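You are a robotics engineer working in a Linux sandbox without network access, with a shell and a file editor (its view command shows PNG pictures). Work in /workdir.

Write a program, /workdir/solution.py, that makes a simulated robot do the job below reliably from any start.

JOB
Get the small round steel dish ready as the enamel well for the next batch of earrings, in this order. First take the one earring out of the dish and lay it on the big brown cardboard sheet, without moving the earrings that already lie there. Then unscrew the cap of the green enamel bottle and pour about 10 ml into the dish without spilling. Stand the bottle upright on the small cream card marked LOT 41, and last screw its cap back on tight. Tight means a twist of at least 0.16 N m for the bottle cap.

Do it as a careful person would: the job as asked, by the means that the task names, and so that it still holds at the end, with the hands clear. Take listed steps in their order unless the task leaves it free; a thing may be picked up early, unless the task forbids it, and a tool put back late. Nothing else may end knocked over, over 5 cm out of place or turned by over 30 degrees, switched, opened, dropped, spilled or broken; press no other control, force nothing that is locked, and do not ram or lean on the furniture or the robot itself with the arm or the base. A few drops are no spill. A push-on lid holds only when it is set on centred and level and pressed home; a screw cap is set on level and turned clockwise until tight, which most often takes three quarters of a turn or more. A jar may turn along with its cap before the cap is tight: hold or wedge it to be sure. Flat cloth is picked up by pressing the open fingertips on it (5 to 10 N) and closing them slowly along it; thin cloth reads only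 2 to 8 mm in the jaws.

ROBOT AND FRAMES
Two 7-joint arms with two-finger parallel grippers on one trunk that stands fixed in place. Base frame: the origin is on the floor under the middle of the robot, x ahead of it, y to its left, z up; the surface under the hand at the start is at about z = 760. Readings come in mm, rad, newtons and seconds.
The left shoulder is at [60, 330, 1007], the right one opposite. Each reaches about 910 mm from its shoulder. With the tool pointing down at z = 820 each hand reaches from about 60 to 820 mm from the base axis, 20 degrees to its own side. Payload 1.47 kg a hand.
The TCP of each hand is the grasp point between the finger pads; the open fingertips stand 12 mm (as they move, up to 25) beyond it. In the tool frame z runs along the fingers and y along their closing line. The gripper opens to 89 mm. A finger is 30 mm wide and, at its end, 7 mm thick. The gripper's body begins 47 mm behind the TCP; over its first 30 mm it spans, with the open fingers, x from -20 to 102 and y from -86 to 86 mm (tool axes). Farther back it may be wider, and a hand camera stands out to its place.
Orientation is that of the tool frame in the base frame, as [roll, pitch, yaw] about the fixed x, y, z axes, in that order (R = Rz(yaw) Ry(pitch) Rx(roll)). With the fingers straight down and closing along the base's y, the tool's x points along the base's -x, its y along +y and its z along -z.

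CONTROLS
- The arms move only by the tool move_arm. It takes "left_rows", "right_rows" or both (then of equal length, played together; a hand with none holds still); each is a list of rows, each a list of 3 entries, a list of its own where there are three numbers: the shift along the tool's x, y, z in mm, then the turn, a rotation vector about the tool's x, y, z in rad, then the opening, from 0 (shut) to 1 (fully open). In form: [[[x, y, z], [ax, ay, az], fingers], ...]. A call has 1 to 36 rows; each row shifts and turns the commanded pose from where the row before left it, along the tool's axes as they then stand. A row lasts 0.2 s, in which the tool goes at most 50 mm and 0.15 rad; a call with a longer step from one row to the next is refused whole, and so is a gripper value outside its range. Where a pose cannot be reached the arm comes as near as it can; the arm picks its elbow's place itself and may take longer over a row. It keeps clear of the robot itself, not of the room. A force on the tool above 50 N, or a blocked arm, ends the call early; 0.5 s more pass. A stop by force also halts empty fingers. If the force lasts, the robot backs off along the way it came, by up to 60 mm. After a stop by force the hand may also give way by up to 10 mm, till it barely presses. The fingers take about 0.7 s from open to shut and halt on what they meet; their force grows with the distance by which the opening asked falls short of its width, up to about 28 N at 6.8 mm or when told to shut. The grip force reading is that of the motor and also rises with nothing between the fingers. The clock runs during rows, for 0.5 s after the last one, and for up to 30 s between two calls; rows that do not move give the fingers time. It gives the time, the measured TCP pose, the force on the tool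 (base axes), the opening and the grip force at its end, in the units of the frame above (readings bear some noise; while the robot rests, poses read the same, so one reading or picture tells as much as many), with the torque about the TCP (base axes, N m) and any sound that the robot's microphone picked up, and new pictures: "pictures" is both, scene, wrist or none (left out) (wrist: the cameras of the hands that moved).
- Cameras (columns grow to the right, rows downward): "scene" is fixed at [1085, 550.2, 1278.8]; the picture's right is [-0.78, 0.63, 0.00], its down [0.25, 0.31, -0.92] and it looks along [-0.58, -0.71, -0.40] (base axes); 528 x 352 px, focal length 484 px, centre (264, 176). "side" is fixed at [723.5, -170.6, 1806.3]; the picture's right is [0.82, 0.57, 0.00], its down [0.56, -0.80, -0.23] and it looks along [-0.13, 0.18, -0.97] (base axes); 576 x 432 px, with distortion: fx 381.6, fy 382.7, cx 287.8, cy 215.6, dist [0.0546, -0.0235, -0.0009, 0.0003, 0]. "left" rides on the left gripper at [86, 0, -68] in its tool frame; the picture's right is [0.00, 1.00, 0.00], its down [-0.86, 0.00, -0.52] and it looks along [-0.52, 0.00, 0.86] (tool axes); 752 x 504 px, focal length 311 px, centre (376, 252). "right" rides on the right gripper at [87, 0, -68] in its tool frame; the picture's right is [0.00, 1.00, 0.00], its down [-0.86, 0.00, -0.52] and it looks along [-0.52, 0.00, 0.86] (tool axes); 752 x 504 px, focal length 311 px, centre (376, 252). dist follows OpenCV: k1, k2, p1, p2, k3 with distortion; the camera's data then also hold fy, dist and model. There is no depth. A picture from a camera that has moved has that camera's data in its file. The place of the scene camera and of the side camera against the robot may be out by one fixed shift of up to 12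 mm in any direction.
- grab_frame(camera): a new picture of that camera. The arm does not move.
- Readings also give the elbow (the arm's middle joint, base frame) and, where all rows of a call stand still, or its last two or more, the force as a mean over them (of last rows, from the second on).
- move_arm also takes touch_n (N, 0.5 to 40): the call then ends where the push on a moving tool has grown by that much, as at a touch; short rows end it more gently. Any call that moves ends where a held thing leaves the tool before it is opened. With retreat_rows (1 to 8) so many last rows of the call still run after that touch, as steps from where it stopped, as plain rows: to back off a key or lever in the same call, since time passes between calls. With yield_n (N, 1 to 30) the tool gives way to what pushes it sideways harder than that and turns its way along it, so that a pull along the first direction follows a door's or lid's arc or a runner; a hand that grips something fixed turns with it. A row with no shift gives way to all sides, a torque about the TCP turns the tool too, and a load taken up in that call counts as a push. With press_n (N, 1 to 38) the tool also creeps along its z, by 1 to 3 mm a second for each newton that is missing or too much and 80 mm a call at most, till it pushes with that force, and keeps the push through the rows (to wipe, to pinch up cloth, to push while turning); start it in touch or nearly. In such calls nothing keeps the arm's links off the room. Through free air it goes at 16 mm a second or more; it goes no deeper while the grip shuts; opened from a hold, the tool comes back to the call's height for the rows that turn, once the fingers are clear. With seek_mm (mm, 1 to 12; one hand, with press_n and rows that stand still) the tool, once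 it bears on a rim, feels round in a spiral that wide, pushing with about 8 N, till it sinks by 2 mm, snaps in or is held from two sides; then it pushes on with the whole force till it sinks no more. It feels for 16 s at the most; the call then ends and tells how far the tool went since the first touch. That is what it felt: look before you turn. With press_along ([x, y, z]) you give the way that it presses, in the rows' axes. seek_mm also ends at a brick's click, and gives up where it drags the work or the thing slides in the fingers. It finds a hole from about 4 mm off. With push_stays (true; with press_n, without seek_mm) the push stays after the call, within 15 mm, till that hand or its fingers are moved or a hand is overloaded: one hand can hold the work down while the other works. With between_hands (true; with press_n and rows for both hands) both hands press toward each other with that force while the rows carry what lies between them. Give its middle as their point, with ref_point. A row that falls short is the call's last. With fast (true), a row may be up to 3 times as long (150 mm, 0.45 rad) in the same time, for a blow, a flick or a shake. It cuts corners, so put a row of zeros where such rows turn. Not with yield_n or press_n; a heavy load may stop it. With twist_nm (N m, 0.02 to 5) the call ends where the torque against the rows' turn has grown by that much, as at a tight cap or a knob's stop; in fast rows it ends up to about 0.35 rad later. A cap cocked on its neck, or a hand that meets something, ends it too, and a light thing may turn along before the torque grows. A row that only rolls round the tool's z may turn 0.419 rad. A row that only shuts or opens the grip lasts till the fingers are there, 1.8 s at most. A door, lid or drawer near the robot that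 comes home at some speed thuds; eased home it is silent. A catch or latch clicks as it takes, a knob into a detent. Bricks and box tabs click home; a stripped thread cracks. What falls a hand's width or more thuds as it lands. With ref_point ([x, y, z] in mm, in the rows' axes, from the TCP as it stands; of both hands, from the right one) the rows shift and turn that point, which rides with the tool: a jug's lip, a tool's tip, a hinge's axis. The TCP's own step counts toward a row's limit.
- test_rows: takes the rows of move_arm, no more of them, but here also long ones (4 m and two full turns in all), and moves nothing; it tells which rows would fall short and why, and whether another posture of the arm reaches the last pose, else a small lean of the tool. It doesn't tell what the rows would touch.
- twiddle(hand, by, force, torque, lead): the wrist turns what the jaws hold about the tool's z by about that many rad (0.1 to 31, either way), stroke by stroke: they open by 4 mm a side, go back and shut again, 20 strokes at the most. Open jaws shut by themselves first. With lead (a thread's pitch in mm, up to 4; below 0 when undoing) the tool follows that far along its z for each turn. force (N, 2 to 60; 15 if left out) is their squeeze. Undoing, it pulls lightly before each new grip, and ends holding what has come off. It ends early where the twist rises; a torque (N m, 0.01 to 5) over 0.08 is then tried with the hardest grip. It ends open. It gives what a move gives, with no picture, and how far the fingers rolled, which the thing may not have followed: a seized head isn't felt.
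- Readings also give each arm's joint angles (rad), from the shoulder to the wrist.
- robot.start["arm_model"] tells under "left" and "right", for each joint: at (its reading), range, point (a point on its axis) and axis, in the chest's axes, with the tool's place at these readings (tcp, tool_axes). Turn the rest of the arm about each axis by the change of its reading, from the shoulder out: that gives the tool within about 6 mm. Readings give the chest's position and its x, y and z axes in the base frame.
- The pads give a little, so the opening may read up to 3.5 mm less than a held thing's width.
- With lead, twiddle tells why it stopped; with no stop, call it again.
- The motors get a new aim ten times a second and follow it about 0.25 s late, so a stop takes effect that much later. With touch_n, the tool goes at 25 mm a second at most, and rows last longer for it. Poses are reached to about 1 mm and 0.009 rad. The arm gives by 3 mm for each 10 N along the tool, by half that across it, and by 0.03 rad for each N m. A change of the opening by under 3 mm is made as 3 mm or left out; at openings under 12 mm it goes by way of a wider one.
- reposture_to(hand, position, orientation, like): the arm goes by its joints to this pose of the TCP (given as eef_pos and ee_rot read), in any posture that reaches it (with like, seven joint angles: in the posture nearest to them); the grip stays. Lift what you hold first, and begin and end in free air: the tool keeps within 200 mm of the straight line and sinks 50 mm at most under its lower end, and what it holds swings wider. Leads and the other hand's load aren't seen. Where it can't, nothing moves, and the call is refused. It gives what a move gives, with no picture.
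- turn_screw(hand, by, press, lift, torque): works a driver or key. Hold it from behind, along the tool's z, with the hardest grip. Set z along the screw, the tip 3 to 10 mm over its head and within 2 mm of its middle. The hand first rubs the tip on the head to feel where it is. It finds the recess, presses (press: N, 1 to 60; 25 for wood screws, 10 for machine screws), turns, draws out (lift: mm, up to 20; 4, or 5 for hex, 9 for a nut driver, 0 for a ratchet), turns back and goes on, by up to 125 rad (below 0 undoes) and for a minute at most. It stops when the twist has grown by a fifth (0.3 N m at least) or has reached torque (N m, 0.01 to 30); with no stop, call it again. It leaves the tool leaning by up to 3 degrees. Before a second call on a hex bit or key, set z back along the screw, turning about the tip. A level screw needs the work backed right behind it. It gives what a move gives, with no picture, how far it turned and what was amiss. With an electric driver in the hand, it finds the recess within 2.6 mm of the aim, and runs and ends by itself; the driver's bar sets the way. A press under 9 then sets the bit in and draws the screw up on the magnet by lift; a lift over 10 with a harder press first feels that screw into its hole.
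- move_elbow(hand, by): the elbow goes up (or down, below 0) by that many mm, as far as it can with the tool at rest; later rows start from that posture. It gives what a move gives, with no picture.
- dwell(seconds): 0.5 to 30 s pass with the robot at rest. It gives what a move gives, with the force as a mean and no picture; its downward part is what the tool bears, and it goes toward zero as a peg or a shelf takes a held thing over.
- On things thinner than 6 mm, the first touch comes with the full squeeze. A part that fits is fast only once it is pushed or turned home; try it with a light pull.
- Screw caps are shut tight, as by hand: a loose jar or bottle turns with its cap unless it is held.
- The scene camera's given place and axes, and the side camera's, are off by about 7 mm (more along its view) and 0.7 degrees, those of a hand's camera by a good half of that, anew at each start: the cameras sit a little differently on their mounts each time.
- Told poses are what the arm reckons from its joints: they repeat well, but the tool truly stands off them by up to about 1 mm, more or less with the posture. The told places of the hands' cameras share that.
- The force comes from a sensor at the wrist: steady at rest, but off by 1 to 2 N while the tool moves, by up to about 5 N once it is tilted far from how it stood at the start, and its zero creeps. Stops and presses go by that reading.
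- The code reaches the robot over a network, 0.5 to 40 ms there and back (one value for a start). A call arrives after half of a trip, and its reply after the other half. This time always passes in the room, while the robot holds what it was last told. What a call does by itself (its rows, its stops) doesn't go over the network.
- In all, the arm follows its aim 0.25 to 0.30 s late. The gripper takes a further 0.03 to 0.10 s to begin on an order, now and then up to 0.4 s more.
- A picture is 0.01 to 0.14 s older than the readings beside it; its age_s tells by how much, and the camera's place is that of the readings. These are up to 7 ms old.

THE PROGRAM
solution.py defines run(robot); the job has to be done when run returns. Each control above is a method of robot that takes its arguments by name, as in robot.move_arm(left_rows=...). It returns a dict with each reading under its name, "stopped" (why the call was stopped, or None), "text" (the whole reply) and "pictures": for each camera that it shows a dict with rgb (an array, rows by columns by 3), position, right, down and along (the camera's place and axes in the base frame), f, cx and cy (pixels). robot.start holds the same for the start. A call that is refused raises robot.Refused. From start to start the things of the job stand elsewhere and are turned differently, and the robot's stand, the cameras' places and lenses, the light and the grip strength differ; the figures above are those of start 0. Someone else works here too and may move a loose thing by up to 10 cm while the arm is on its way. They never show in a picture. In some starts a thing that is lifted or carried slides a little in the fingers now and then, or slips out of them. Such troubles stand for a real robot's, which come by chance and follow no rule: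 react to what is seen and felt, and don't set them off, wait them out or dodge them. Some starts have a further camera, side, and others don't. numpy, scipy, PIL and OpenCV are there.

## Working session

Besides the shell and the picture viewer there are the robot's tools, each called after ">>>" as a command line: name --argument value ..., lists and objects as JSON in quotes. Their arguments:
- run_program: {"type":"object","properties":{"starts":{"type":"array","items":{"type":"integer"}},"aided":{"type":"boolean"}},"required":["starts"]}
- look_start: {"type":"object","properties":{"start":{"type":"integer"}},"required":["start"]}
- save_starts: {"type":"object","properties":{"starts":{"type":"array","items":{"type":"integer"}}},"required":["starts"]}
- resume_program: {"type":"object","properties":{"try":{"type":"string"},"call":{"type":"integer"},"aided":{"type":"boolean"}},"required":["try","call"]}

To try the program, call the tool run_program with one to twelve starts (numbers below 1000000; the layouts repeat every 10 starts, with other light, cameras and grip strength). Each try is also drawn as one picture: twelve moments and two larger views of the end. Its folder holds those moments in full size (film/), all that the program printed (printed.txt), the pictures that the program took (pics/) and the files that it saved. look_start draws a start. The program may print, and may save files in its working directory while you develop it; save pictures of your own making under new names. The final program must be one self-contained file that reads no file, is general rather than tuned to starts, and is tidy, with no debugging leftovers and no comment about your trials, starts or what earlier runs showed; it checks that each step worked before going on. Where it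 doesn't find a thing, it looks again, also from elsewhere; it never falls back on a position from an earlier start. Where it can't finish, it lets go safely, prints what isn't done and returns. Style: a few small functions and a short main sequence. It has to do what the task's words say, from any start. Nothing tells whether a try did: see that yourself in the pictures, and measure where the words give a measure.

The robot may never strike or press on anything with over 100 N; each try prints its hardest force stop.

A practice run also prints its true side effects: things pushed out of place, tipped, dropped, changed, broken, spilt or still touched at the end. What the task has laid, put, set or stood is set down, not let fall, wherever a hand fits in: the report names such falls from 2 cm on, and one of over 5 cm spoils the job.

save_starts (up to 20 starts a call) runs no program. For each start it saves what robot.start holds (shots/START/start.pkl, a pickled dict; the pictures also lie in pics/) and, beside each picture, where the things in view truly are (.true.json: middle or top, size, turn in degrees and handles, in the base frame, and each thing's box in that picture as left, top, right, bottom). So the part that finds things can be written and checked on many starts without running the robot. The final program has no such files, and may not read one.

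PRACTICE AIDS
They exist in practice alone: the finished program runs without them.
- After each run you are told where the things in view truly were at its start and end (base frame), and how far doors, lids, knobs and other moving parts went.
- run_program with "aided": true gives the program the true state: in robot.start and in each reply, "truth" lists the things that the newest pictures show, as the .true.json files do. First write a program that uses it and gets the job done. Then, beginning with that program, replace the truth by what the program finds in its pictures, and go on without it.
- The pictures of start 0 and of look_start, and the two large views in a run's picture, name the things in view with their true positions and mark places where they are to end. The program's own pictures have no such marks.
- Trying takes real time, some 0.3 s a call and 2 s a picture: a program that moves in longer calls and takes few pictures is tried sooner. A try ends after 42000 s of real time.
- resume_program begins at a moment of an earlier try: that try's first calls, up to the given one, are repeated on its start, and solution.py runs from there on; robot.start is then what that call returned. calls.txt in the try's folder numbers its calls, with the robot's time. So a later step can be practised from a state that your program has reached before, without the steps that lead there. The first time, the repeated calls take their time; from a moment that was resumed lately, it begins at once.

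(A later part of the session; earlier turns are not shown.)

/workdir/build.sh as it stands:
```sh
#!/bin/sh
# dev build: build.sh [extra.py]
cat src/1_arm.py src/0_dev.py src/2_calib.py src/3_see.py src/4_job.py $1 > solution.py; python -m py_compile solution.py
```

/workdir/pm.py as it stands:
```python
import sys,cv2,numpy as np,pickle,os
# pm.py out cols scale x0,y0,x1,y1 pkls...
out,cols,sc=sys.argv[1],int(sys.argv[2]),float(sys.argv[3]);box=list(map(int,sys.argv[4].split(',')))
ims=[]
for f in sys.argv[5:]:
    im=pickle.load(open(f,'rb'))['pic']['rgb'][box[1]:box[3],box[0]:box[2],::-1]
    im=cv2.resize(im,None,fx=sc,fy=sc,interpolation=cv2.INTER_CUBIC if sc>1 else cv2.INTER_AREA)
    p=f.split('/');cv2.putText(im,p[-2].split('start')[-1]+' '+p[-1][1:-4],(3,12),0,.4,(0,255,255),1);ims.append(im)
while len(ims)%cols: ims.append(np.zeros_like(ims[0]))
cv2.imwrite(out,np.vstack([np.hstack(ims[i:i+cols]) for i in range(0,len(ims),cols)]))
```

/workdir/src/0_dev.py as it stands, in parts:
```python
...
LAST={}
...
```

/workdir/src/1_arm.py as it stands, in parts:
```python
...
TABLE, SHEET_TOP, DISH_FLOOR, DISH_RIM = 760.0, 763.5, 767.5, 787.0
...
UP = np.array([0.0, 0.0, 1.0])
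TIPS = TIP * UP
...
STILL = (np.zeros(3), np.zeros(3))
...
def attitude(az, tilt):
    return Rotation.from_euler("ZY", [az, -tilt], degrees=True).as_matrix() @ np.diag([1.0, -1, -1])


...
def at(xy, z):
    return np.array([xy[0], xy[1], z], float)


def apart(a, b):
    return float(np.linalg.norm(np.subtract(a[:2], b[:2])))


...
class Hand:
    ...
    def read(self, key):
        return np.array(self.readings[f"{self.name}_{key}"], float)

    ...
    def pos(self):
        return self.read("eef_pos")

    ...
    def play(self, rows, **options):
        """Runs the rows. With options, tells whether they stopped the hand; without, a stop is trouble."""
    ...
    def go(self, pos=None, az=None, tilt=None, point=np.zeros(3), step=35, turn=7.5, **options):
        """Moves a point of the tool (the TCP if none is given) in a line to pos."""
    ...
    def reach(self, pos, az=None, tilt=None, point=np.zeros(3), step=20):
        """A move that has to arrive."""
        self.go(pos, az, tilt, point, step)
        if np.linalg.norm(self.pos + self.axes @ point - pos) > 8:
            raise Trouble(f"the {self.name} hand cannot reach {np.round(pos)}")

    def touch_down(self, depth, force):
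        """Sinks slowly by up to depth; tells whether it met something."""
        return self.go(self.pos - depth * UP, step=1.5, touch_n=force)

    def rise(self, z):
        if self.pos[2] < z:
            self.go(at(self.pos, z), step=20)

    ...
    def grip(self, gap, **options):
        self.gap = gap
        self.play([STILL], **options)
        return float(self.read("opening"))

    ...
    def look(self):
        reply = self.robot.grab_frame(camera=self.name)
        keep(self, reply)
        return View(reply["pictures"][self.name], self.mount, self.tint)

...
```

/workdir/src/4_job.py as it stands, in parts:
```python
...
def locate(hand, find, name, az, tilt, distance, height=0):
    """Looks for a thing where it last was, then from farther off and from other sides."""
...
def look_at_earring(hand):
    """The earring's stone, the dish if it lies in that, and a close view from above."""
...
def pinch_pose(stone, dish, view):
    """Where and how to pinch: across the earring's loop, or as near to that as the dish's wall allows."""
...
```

>>> resume_program --try "044_start118" --call 128 --aided true

```text
start 118: the program ran to its end; ended at 201 s after 44 calls; force stops 2, the hardest at 70 N; side effects: earring stock green is still touched; picture: runs/047_start118/film.png
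truly, at the start (base frame, mm): green earring middle [590.0, -60.0, 769.0], turned 90.0 degrees; cardboard sheet middle [758.0, -183.0, 762.0], turned 90.0 degrees; green enamel bottle middle [587.0, 220.0, 806.0], turned 35.0 degrees; steel dish middle [590.0, -60.0, 774.0], turned 90.0 degrees; lot card middle [480.0, 20.0, 760.0], turned 90.0 degrees; bottle cap middle [515.0, 330.0, 852.0], turned 90.0 degrees; bottle cap middle [570.0, 275.0, 852.0], turned 90.0 degrees; bottle cap middle [587.0, 220.0, 848.0], turned 35.0 degrees; black enamel bottle middle [515.0, 330.0, 808.0], turned 90.0 degrees; bottle cap middle [510.0, 450.0, 864.0], turned -90.0 degrees; bottle cap middle [575.0, 385.0, 852.0], turned 90.0 degrees; yellow enamel bottle middle [570.0, 275.0, 808.0], turned 90.0 degrees; white enamel bottle middle [575.0, 385.0, 808.0], turned 90.0 degrees; hardener bottle middle [510.0, 450.0, 814.0], turned -90.0 degrees; spray button middle [685.0, 87.0, 861.0], slid to -0.0 (shut 0.0, open 5.0); red earring middle [713.0, -24.0, 772.0], turned -55.0 degrees
truly, at the end (base frame, mm): green earring middle [452.0, -214.0, 791.0], turned 30.0 degrees; cardboard sheet middle [754.0, -182.0, 762.0], turned 92.0 degrees; green enamel bottle middle [587.0, 220.0, 806.0], turned 35.0 degrees; steel dish middle [560.0, -42.0, 774.0], turned 84.0 degrees; lot card middle [480.0, 20.0, 760.0], turned 90.0 degrees; bottle cap middle [515.0, 330.0, 852.0], turned 90.0 degrees; bottle cap middle [570.0, 275.0, 852.0], turned 90.0 degrees; black enamel bottle middle [515.0, 330.0, 808.0], turned 90.0 degrees; bottle cap middle [510.0, 450.0, 864.0], turned -90.0 degrees; bottle cap middle [575.0, 385.0, 852.0], turned 90.0 degrees; bottle cap middle [587.0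, 220.0, 848.0], turned 35.0 degrees; cigarette butt middle [575.0, -440.0, 767.0], turned -20.0 degrees; yellow enamel bottle middle [570.0, 275.0, 808.0], turned 90.0 degrees; hardener bottle middle [510.0, 450.0, 814.0], turned -90.0 degrees; lump of char middle [602.0, -445.0, 767.0], turned 90.0 degrees; white enamel bottle middle [575.0, 385.0, 808.0], turned 90.0 degrees
truly, parts that move: spray button slides from 0 (shut) to 5 (open) mm: -0 at the start, -0 to -0 on the way, -0 at the end
```

```bash
cd /workdir && tail -n 30 runs/04[67]_*/res.txt
```

```text
==> runs/046_start113/res.txt <==
start tips [ 480. -200.  789.] rel [-0.7, 14.9, -1.7] ([479.0, -215.0, 791.0], 82.0, 29) F [-0.1  0.2 -0.1] 
  shut 5.6
shut tips [ 480. -200.  789.] rel [-0.8, 4.1, -1.6] ([479.0, -204.0, 791.0], 82.0, 29) F [0.  0.2 0. ] 
reopen tips [ 480. -200.  789.] rel [-0.9, 14.1, -1.6] ([479.0, -214.0, 791.0], 82.0, 30) F [0.  0.2 0. ] 
  down [ 479.9 -200.1  764. ]
press3 tips [ 480. -200.  793.] rel [-0.6, 14.8, -1.3] ([479.0, -215.0, 794.0], 82.0, 31) F [-0.1  0.2 -0.1] 
  down [ 480.  -199.5  764. ]
drag+x tips [ 505. -199.  792.] rel [-1.8, 15.0, -1.7] ([503.0, -214.0, 794.0], 82.0, 28) F [ 0.   0.2 -0.1] 
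  down [ 480.8 -199.6  763.7]
drag+y tips [ 480. -220.  793.] rel [-1.3, 14.4, -1.4] ([479.0, -234.0, 794.0], 82.0, 30) F [0.  0.4 0. ] 
  down [ 479.2 -199.4  763.9]
drag-y tips [ 479. -180.  793.] rel [-1.0, 14.1, -1.4] ([478.0, -194.0, 794.0], 82.0, 29) F [ 0.  -0.1  0.4] 
  down [ 479.4 -200.   763.4]
drag-x10 tips [ 450. -200.  787.] rel [-1.6, 15.0, -1.8] ([448.0, -215.0, 789.0], 82.0, 26) F [-0.1  0.4 -0.6] 
wide tips [ 450. -200.  787.] rel [-1.8, 46.9, -13.8] ([448.0, -247.0, 801.0], 82.0, 27) F [-0.1  0.2 -0.1] 

==> runs/047_start118/res.txt <==
start tips [ 480. -200.  790.] rel [0.9, 14.1, -0.8] ([481.0, -214.0, 791.0], -35.0, 88) F [0.  0.2 0. ] 
  shut 3.7
shut tips [ 480. -200.  790.] rel [0.7, 4.9, -1.8] ([481.0, -205.0, 792.0], -55.0, 79) F [ 0.1  0.6 -0.2] 
reopen tips [ 480. -200.  790.] rel [-0.3, 13.9, -1.8] ([480.0, -214.0, 792.0], 51.0, 85) F [ 0.1  0.5 -0.1] 
  down [ 480.5 -200.5  765.1]
press3 tips [ 480. -200.  794.] rel [-1.3, 13.9, -3.0] ([479.0, -214.0, 797.0], 76.0, 89) F [-0.3  0.2 -0.2] 
  down [ 480.5 -200.3  764.5]
drag+x tips [ 505. -200.  794.] rel [-3.5, 13.0, -2.2] ([501.0, -213.0, 796.0], 149.0, 117) F [-0.1  0.3  0. ] 
  down [ 479.5 -200.5  764. ]
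drag+y tips [ 478. -220.  792.] rel [-4.4, 12.8, -2.8] ([474.0, -233.0, 795.0], 145.0, 117) F [-0.2 -0.1 -0.2] 
  down [ 480.6 -200.4  763.8]
drag-y tips [ 480. -181.  793.] rel [-4.1, 13.4, -2.1] ([476.0, -194.0, 795.0], 153.0, 118) F [-0.5 -0.1  0.1] 
  down [ 480.8 -201.2  763.7]
drag-x10 tips [ 451. -201.  788.] rel [1.0, 13.1, -2.6] ([452.0, -214.0, 791.0], 30.0, 65) F [-0.2  0.1 -0.5] 
wide tips [ 451. -201.  788.] rel [0.1, 45.0, -14.9] ([451.0, -246.0, 803.0], 30.0, 65) F [-0.2  0.2 -0.3] 
```

```bash
cd /workdir; cat > e27.py <<'EOF'


def tr(name):
    c=[x for x in LAST['truth'] or [] if x['name']==name];return c[0] if c else None
def out(*a):
    with open('res.txt','a') as f: print(*a,file=f)
O=dict(twist_nm=5)
def state(h,tag,z0):
    h.look();e=tr('green earring')
    rel=None if e is None else ((np.array(e['centre'])-h.tips)@h.axes).round(0).tolist()
    out(f"  {tag} dz {h.pos[2]-z0:.1f} open {h.read('opening')} f {h.read('finger_force')} Fz {h.read('wrist_force')[2]} rel {rel}",e and (e['centre'][2],e['yaw'],e['tilt']),(h.readings['stopped'] or '')[22:60])
    return e
def trials(left,h):
    h.where["dish"] = dish = locate(h, find_dish, "dish", 45, 15, 220)
    h.where["earring"] = at(dish, DISH_FLOOR + 2.5);h.gap=24
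    for n in range(4):
        stone,dish,view=look_at_earring(h);e0=tr('green earring')
        spot,az=pinch_pose(stone,dish,view);out(n,'tilt',e0['tilt'],'off',apart(e0['centre'],dish),'side',np.sign((stone-spot)@attitude((az+80)%180-80,0)[:,1]))
        h.rise(835);h.reach(at(spot,825),(az+80)%180-80,0)
        h.go(spot + TIPS + 6 * UP, step=5, touch_n=2.5);h.touch_down(14,1.5)
        h.play([STILL]*3,press_n=4);z0=h.pos[2];state(h,24,z0)
        for g in (15,12,9,6,3) if n%2==0 else (0,):
            h.gap=g;h.play([STILL],press_n=4);state(h,g,z0)
        h.go(at(h.pos,812),step=10,**O);e=state(h,'up',z0)
        if e is None or e['centre'][2]>776:
            h.go(at(dish,DISH_FLOOR+8),None,15,TIPS,step=5,touch_n=2.5);h.touch_down(20,1);h.go(h.pos+1.5*UP)
        h.grip(24,**O)
        h.where['earring']=at(dish,770)
STEPS=(STEPS[0],('t',trials))
EOF
./build.sh e27.py
```

```text
(no output)
```

>>> run_program --starts '[113]' --aided true

```text
start 113: the program ran to its end; ended at 123 s after 119 calls; force stops 2, the hardest at 50 N; side effects: none; picture: runs/048_start113/film.png
truly, at the start (base frame, mm): green earring middle [640.0, -110.0, 769.0], turned 90.0 degrees; cardboard sheet middle [808.0, -233.0, 762.0], turned 90.0 degrees; green enamel bottle middle [875.0, 190.0, 806.0], turned -125.0 degrees; steel dish middle [640.0, -110.0, 774.0], turned 90.0 degrees; lot card middle [530.0, -30.0, 760.0], turned 90.0 degrees; bottle cap middle [565.0, 280.0, 852.0], turned 90.0 degrees; bottle cap middle [620.0, 225.0, 852.0], turned 90.0 degrees; black enamel bottle middle [565.0, 280.0, 808.0], turned 90.0 degrees; bottle cap middle [560.0, 400.0, 864.0], turned -90.0 degrees; yellow enamel bottle middle [620.0, 225.0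, 808.0], turned 90.0 degrees; bottle cap middle [625.0, 335.0, 852.0], turned 90.0 degrees; white enamel bottle middle [625.0, 335.0, 808.0], turned 90.0 degrees; hardener bottle middle [560.0, 400.0, 814.0], turned -90.0 degrees; spray button middle [735.0, 37.0, 861.0], slid to -0.0 (shut 0.0, open 5.0); wooden stirrer middle [565.0, 497.0, 828.0], turned 90.0 degrees; mixing cup middle [735.0, 270.0, 786.0], turned 90.0 degrees
truly, at the end (base frame, mm): green earring middle [632.0, -124.0, 769.0], turned 2.0 degrees; cardboard sheet middle [808.0, -233.0, 762.0], turned 90.0 degrees; green enamel bottle middle [875.0, 190.0, 806.0], turned -125.0 degrees; steel dish middle [648.0, -112.0, 774.0], turned 93.0 degrees; lot card middle [530.0, -30.0, 760.0], turned 90.0 degrees; red earring middle [763.0, -84.0, 762.0], turned -101.0 degrees; red earring middle [763.0, -74.0, 772.0], turned -55.0 degrees; red earring middle [762.0, -83.0, 768.0], turned -22.0 degrees; red earring middle [765.0, -75.0, 769.0], turned -87.0 degrees; red earring middle [762.0, -73.0, 762.0], turned 94.0 degrees; red earring middle [766.0, -76.0, 764.0], turned -7.0 degrees; red earring middle [767.0, -62.0, 765.0], turned 136.0 degrees; red earring middle [772.0, -85.0, 766.0], turned -49.0 degrees; red earring middle [776.0, -88.0, 771.0], turned 82.0 degrees; red earring middle [776.0, -67.0, 770.0], turned -125.0 degrees; red earring middle [776.0, -84.0, 769.0], turned 25.0 degrees
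truly, parts that move: spray button slides from 0 (shut) to 5 (open) mm: -0 at the start, -0 to -0 on the way, -0 at the end
Done.
```

```bash
cd /workdir && cat runs/048_*/res.txt; python pm.py v/m.png 7 3 336,280,416,370 $(ls runs/048_*/k*state*.pkl | head -14)
```

```text
0 tilt 14 off 1.118033988749895 side -1.0
  24 dz 0.0 open 23.9 f 0.0 Fz 4.8 rel [1.0, 2.0, -2.0] (769.0, 90.0, 13) 
  15 dz 0.0 open 14.9 f 0.1 Fz 4.6 rel [1.0, 2.0, -2.0] (769.0, 90.0, 13) 
  12 dz 0.8 open 9.9 f 4.6 Fz 5.3 rel [1.0, 2.0, -2.0] (769.0, 92.0, 21) 
  9 dz 0.9 open 9.6 f 4.7 Fz 4.8 rel [0.0, 3.0, -1.0] (769.0, 92.0, 22) 
  6 dz 3.6 open 5.3 f 21.2 Fz 5.8 rel [0.0, 4.0, -1.0] (771.0, 93.0, 37) 
  3 dz 3.6 open 5.3 f 20.7 Fz 4.3 rel [0.0, 4.0, -1.0] (771.0, 93.0, 37) 
  up dz 16.4 open 5.3 f 21.5 Fz -0.3 rel [1.0, 4.0, -1.0] (784.0, 92.0, 38) 
1 tilt 14 off 7.5 side -1.0
  24 dz 0.0 open 23.9 f 1.0 Fz 5.1 rel [0.0, 3.0, -2.0] (769.0, 92.0, 13) 
  0 dz 3.8 open 0.0 f 22.2 Fz 1.3 rel [-2.0, 8.0, -4.0] (774.0, 97.0, 72) t hand): the force on the tool passed 
  up dz 19.5 open 0.0 f 22.6 Fz -0.1 rel [-5.0, 15.0, 16.0] (770.0, 66.0, 4) 
2 tilt 4 off 20.796634343085422 side 1.0
  24 dz 0.0 open 24.5 f 1.1 Fz 5.4 rel [-14.0, -5.0, -2.0] (769.0, 67.0, 15) 
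  15 dz 0.0 open 15.5 f 0.1 Fz 5.2 rel [-13.0, 0.0, -2.0] (769.0, 66.0, 15) 
  12 dz 1.1 open 12.4 f 0.1 Fz 1.9 rel [-14.0, -3.0, -2.0] (770.0, 69.0, 16) t hand): the held thing left the tool;
  9 dz 1.1 open 9.3 f 1.6 Fz 2.9 rel [-14.0, -3.0, -2.0] (770.0, 67.0, 17) 
  6 dz 0.7 open 5.9 f 0.8 Fz 3.9 rel [-12.0, -7.0, -2.0] (770.0, 6.0, 20) 
  3 dz 0.8 open 11.2 f 0.6 Fz 3.2 rel [-12.0, -8.0, -2.0] (770.0, 3.0, 18) 
  up dz 18.2 open 3.7 f 24.9 Fz -0.1 rel [-12.0, -5.0, -3.0] (788.0, 1.0, 20) 
3 tilt 14 off 13.729530217745982 side 1.0
  24 dz 0.0 open 23.9 f 1.1 Fz 4.4 rel [-7.0, -6.0, -2.0] (769.0, 3.0, 14) 
  0 dz 1.0 open 10.8 f 0.0 Fz 2.0 rel [-6.0, -3.0, -1.0] (769.0, 15.0, 15) t hand): the force on the tool passed 
  up dz 19.4 open 0.0 f 22.6 Fz -0.5 rel [-6.0, -9.0, 17.0] (769.0, 2.0, 14) 
```

View /workdir/v/m.png

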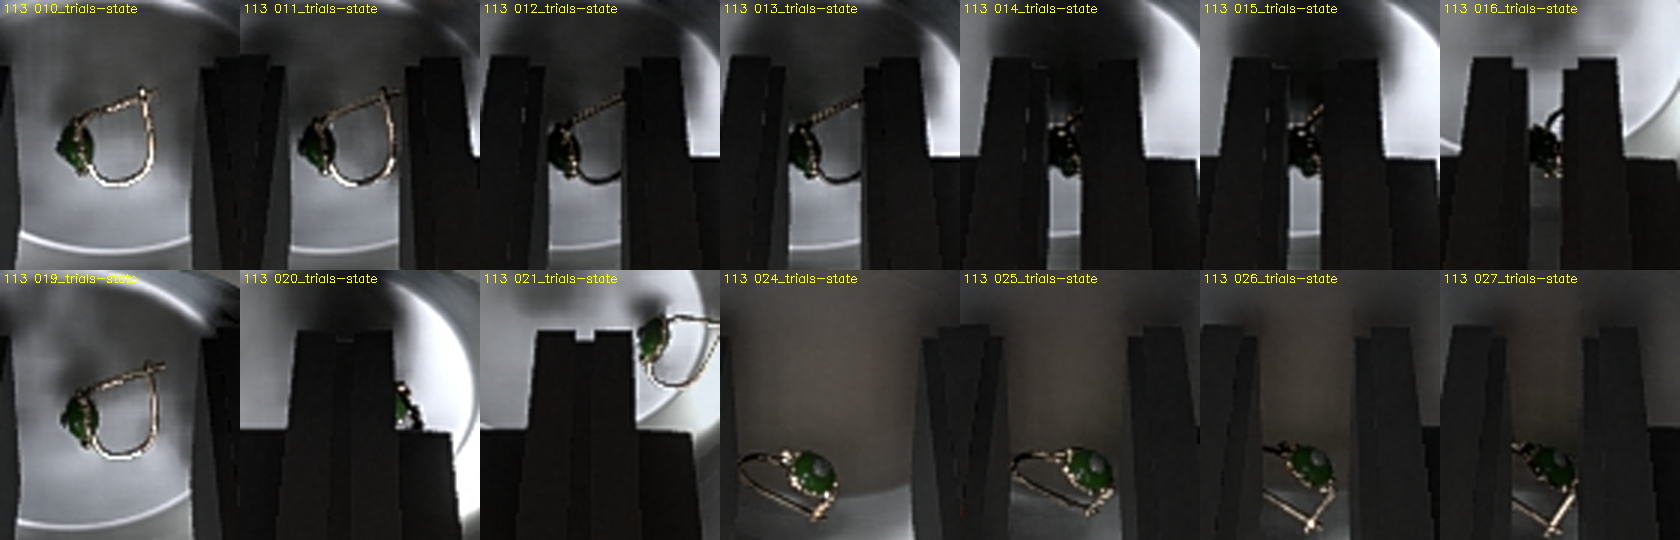

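```bash
cd /workdir; ls; cat build.sh; cat final.py; wc -l src/*.py; cat e27.py
```

```text
__pycache__
build.sh
dev.py
e1.py
e10.py
e11.py
e12.py
e13.py
e14.py
e15.py
e16.py
e17.py
e18.py
e19.py
e2.py
e20.py
e21.py
e22.py
e23.py
e24.py
e25.py
e26.py
e27.py
e3.py
e4.py
e5.py
e6.py
e7.py
e8.py
e9.py
final.py
kin.py
lib0.py
m0.pkl
mont.py
mounts.pkl
mv.py
off.py
old
pics
pm.py
q.sh
runs
shots
sm.sh
solution.py
src
start0
t1.py
t10.py
t11.py
t12.py
t13.py
t14.py
t15.py
t2.py
t3.py
t4.py
t5.py
t6.py
t7.py
t8.py
t9.py
truth.py
v
x2.py
x3.py
#!/bin/sh
# dev build: build.sh [extra.py]
cat src/1_arm.py src/0_dev.py src/2_calib.py src/3_see.py src/4_job.py $1 > solution.py; python -m py_compile solution.py
import re,ast,sys
parts=[open(f'src/{n}.py').read() for n in ('1_arm','2_calib','3_see','4_job')]
src='\n\n\n'.join(p.strip('\n') for p in parts)+'\n'
out=[]
for line in src.split('\n'):
    if re.match(r'\s*(note\(|log\(self|aim\(|keep\(|pickle\.dump)',line): continue
    out.append(line)
s='\n'.join(out)
s=s.replace("        except Trouble as trouble:\n            if not remaining:","        except Trouble:\n            if not remaining:")
s=s.replace("    foot = come_over_neck(left, right, 1)\n","    come_over_neck(left, right, 1)\n")
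open('solution.py','w').write(s)
t=ast.parse(s)
# unused names
names=[n.id for n in ast.walk(t) if isinstance(n,ast.Name) and isinstance(n.ctx,ast.Load)]+[n.attr for n in ast.walk(t) if isinstance(n,ast.Attribute)]
for n in ast.walk(t):
    if isinstance(n,(ast.FunctionDef,ast.ClassDef)) and n.name not in names and n.name not in('run','__init__'): print('unused def',n.name)
    if isinstance(n,ast.FunctionDef):
        loads={m.id for m in ast.walk(n) if isinstance(m,ast.Name) and isinstance(m.ctx,ast.Load)}
        for m in ast.walk(n):
            if isinstance(m,ast.Name) and isinstance(m.ctx,ast.Store) and m.id not in loads and m.id!='_': print('unused local',n.name,m.id)
        for a in n.args.args:
            if a.arg not in loads and a.arg!='self': print('unused arg',n.name,a.arg)
for n in t.body:
    if isinstance(n,ast.Assign):
        for m in ast.walk(n):
            if isinstance(m,ast.Name) and isinstance(m.ctx,ast.Store) and m.id not in names: print('unused const',m.id)
print(len(s.split('\n')),'lines; longest',max(map(len,s.split('\n'))))
   29 src/0_dev.py
  212 src/1_arm.py
   59 src/2_calib.py
  182 src/3_see.py
  511 src/4_job.py
  993 total


def tr(name):
    c=[x for x in LAST['truth'] or [] if x['name']==name];return c[0] if c else None
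def out(*a):
    with open('res.txt','a') as f: print(*a,file=f)
O=dict(twist_nm=5)
def state(h,tag,z0):
    h.look();e=tr('green earring')
    rel=None if e is None else ((np.array(e['centre'])-h.tips)@h.axes).round(0).tolist()
    out(f"  {tag} dz {h.pos[2]-z0:.1f} open {h.read('opening')} f {h.read('finger_force')} Fz {h.read('wrist_force')[2]} rel {rel}",e and (e['centre'][2],e['yaw'],e['tilt']),(h.readings['stopped'] or '')[22:60])
    return e
def trials(left,h):
    h.where["dish"] = dish = locate(h, find_dish, "dish", 45, 15, 220)
    h.where["earring"] = at(dish, DISH_FLOOR + 2.5);h.gap=24
    for n in range(4):
        stone,dish,view=look_at_earring(h);e0=tr('green earring')
        spot,az=pinch_pose(stone,dish,view);out(n,'tilt',e0['tilt'],'off',apart(e0['centre'],dish),'side',np.sign((stone-spot)@attitude((az+80)%180-80,0)[:,1]))
        h.rise(835);h.reach(at(spot,825),(az+80)%180-80,0)
        h.go(spot + TIPS + 6 * UP, step=5, touch_n=2.5);h.touch_down(14,1.5)
        h.play([STILL]*3,press_n=4);z0=h.pos[2];state(h,24,z0)
        for g in (15,12,9,6,3) if n%2==0 else (0,):
            h.gap=g;h.play([STILL],press_n=4);state(h,g,z0)
        h.go(at(h.pos,812),step=10,**O);e=state(h,'up',z0)
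        if e is None or e['centre'][2]>776:
            h.go(at(dish,DISH_FLOOR+8),None,15,TIPS,step=5,touch_n=2.5);h.touch_down(20,1);h.go(h.pos+1.5*UP)
        h.grip(24,**O)
        h.where['earring']=at(dish,770)
STEPS=(STEPS[0],('t',trials))
```

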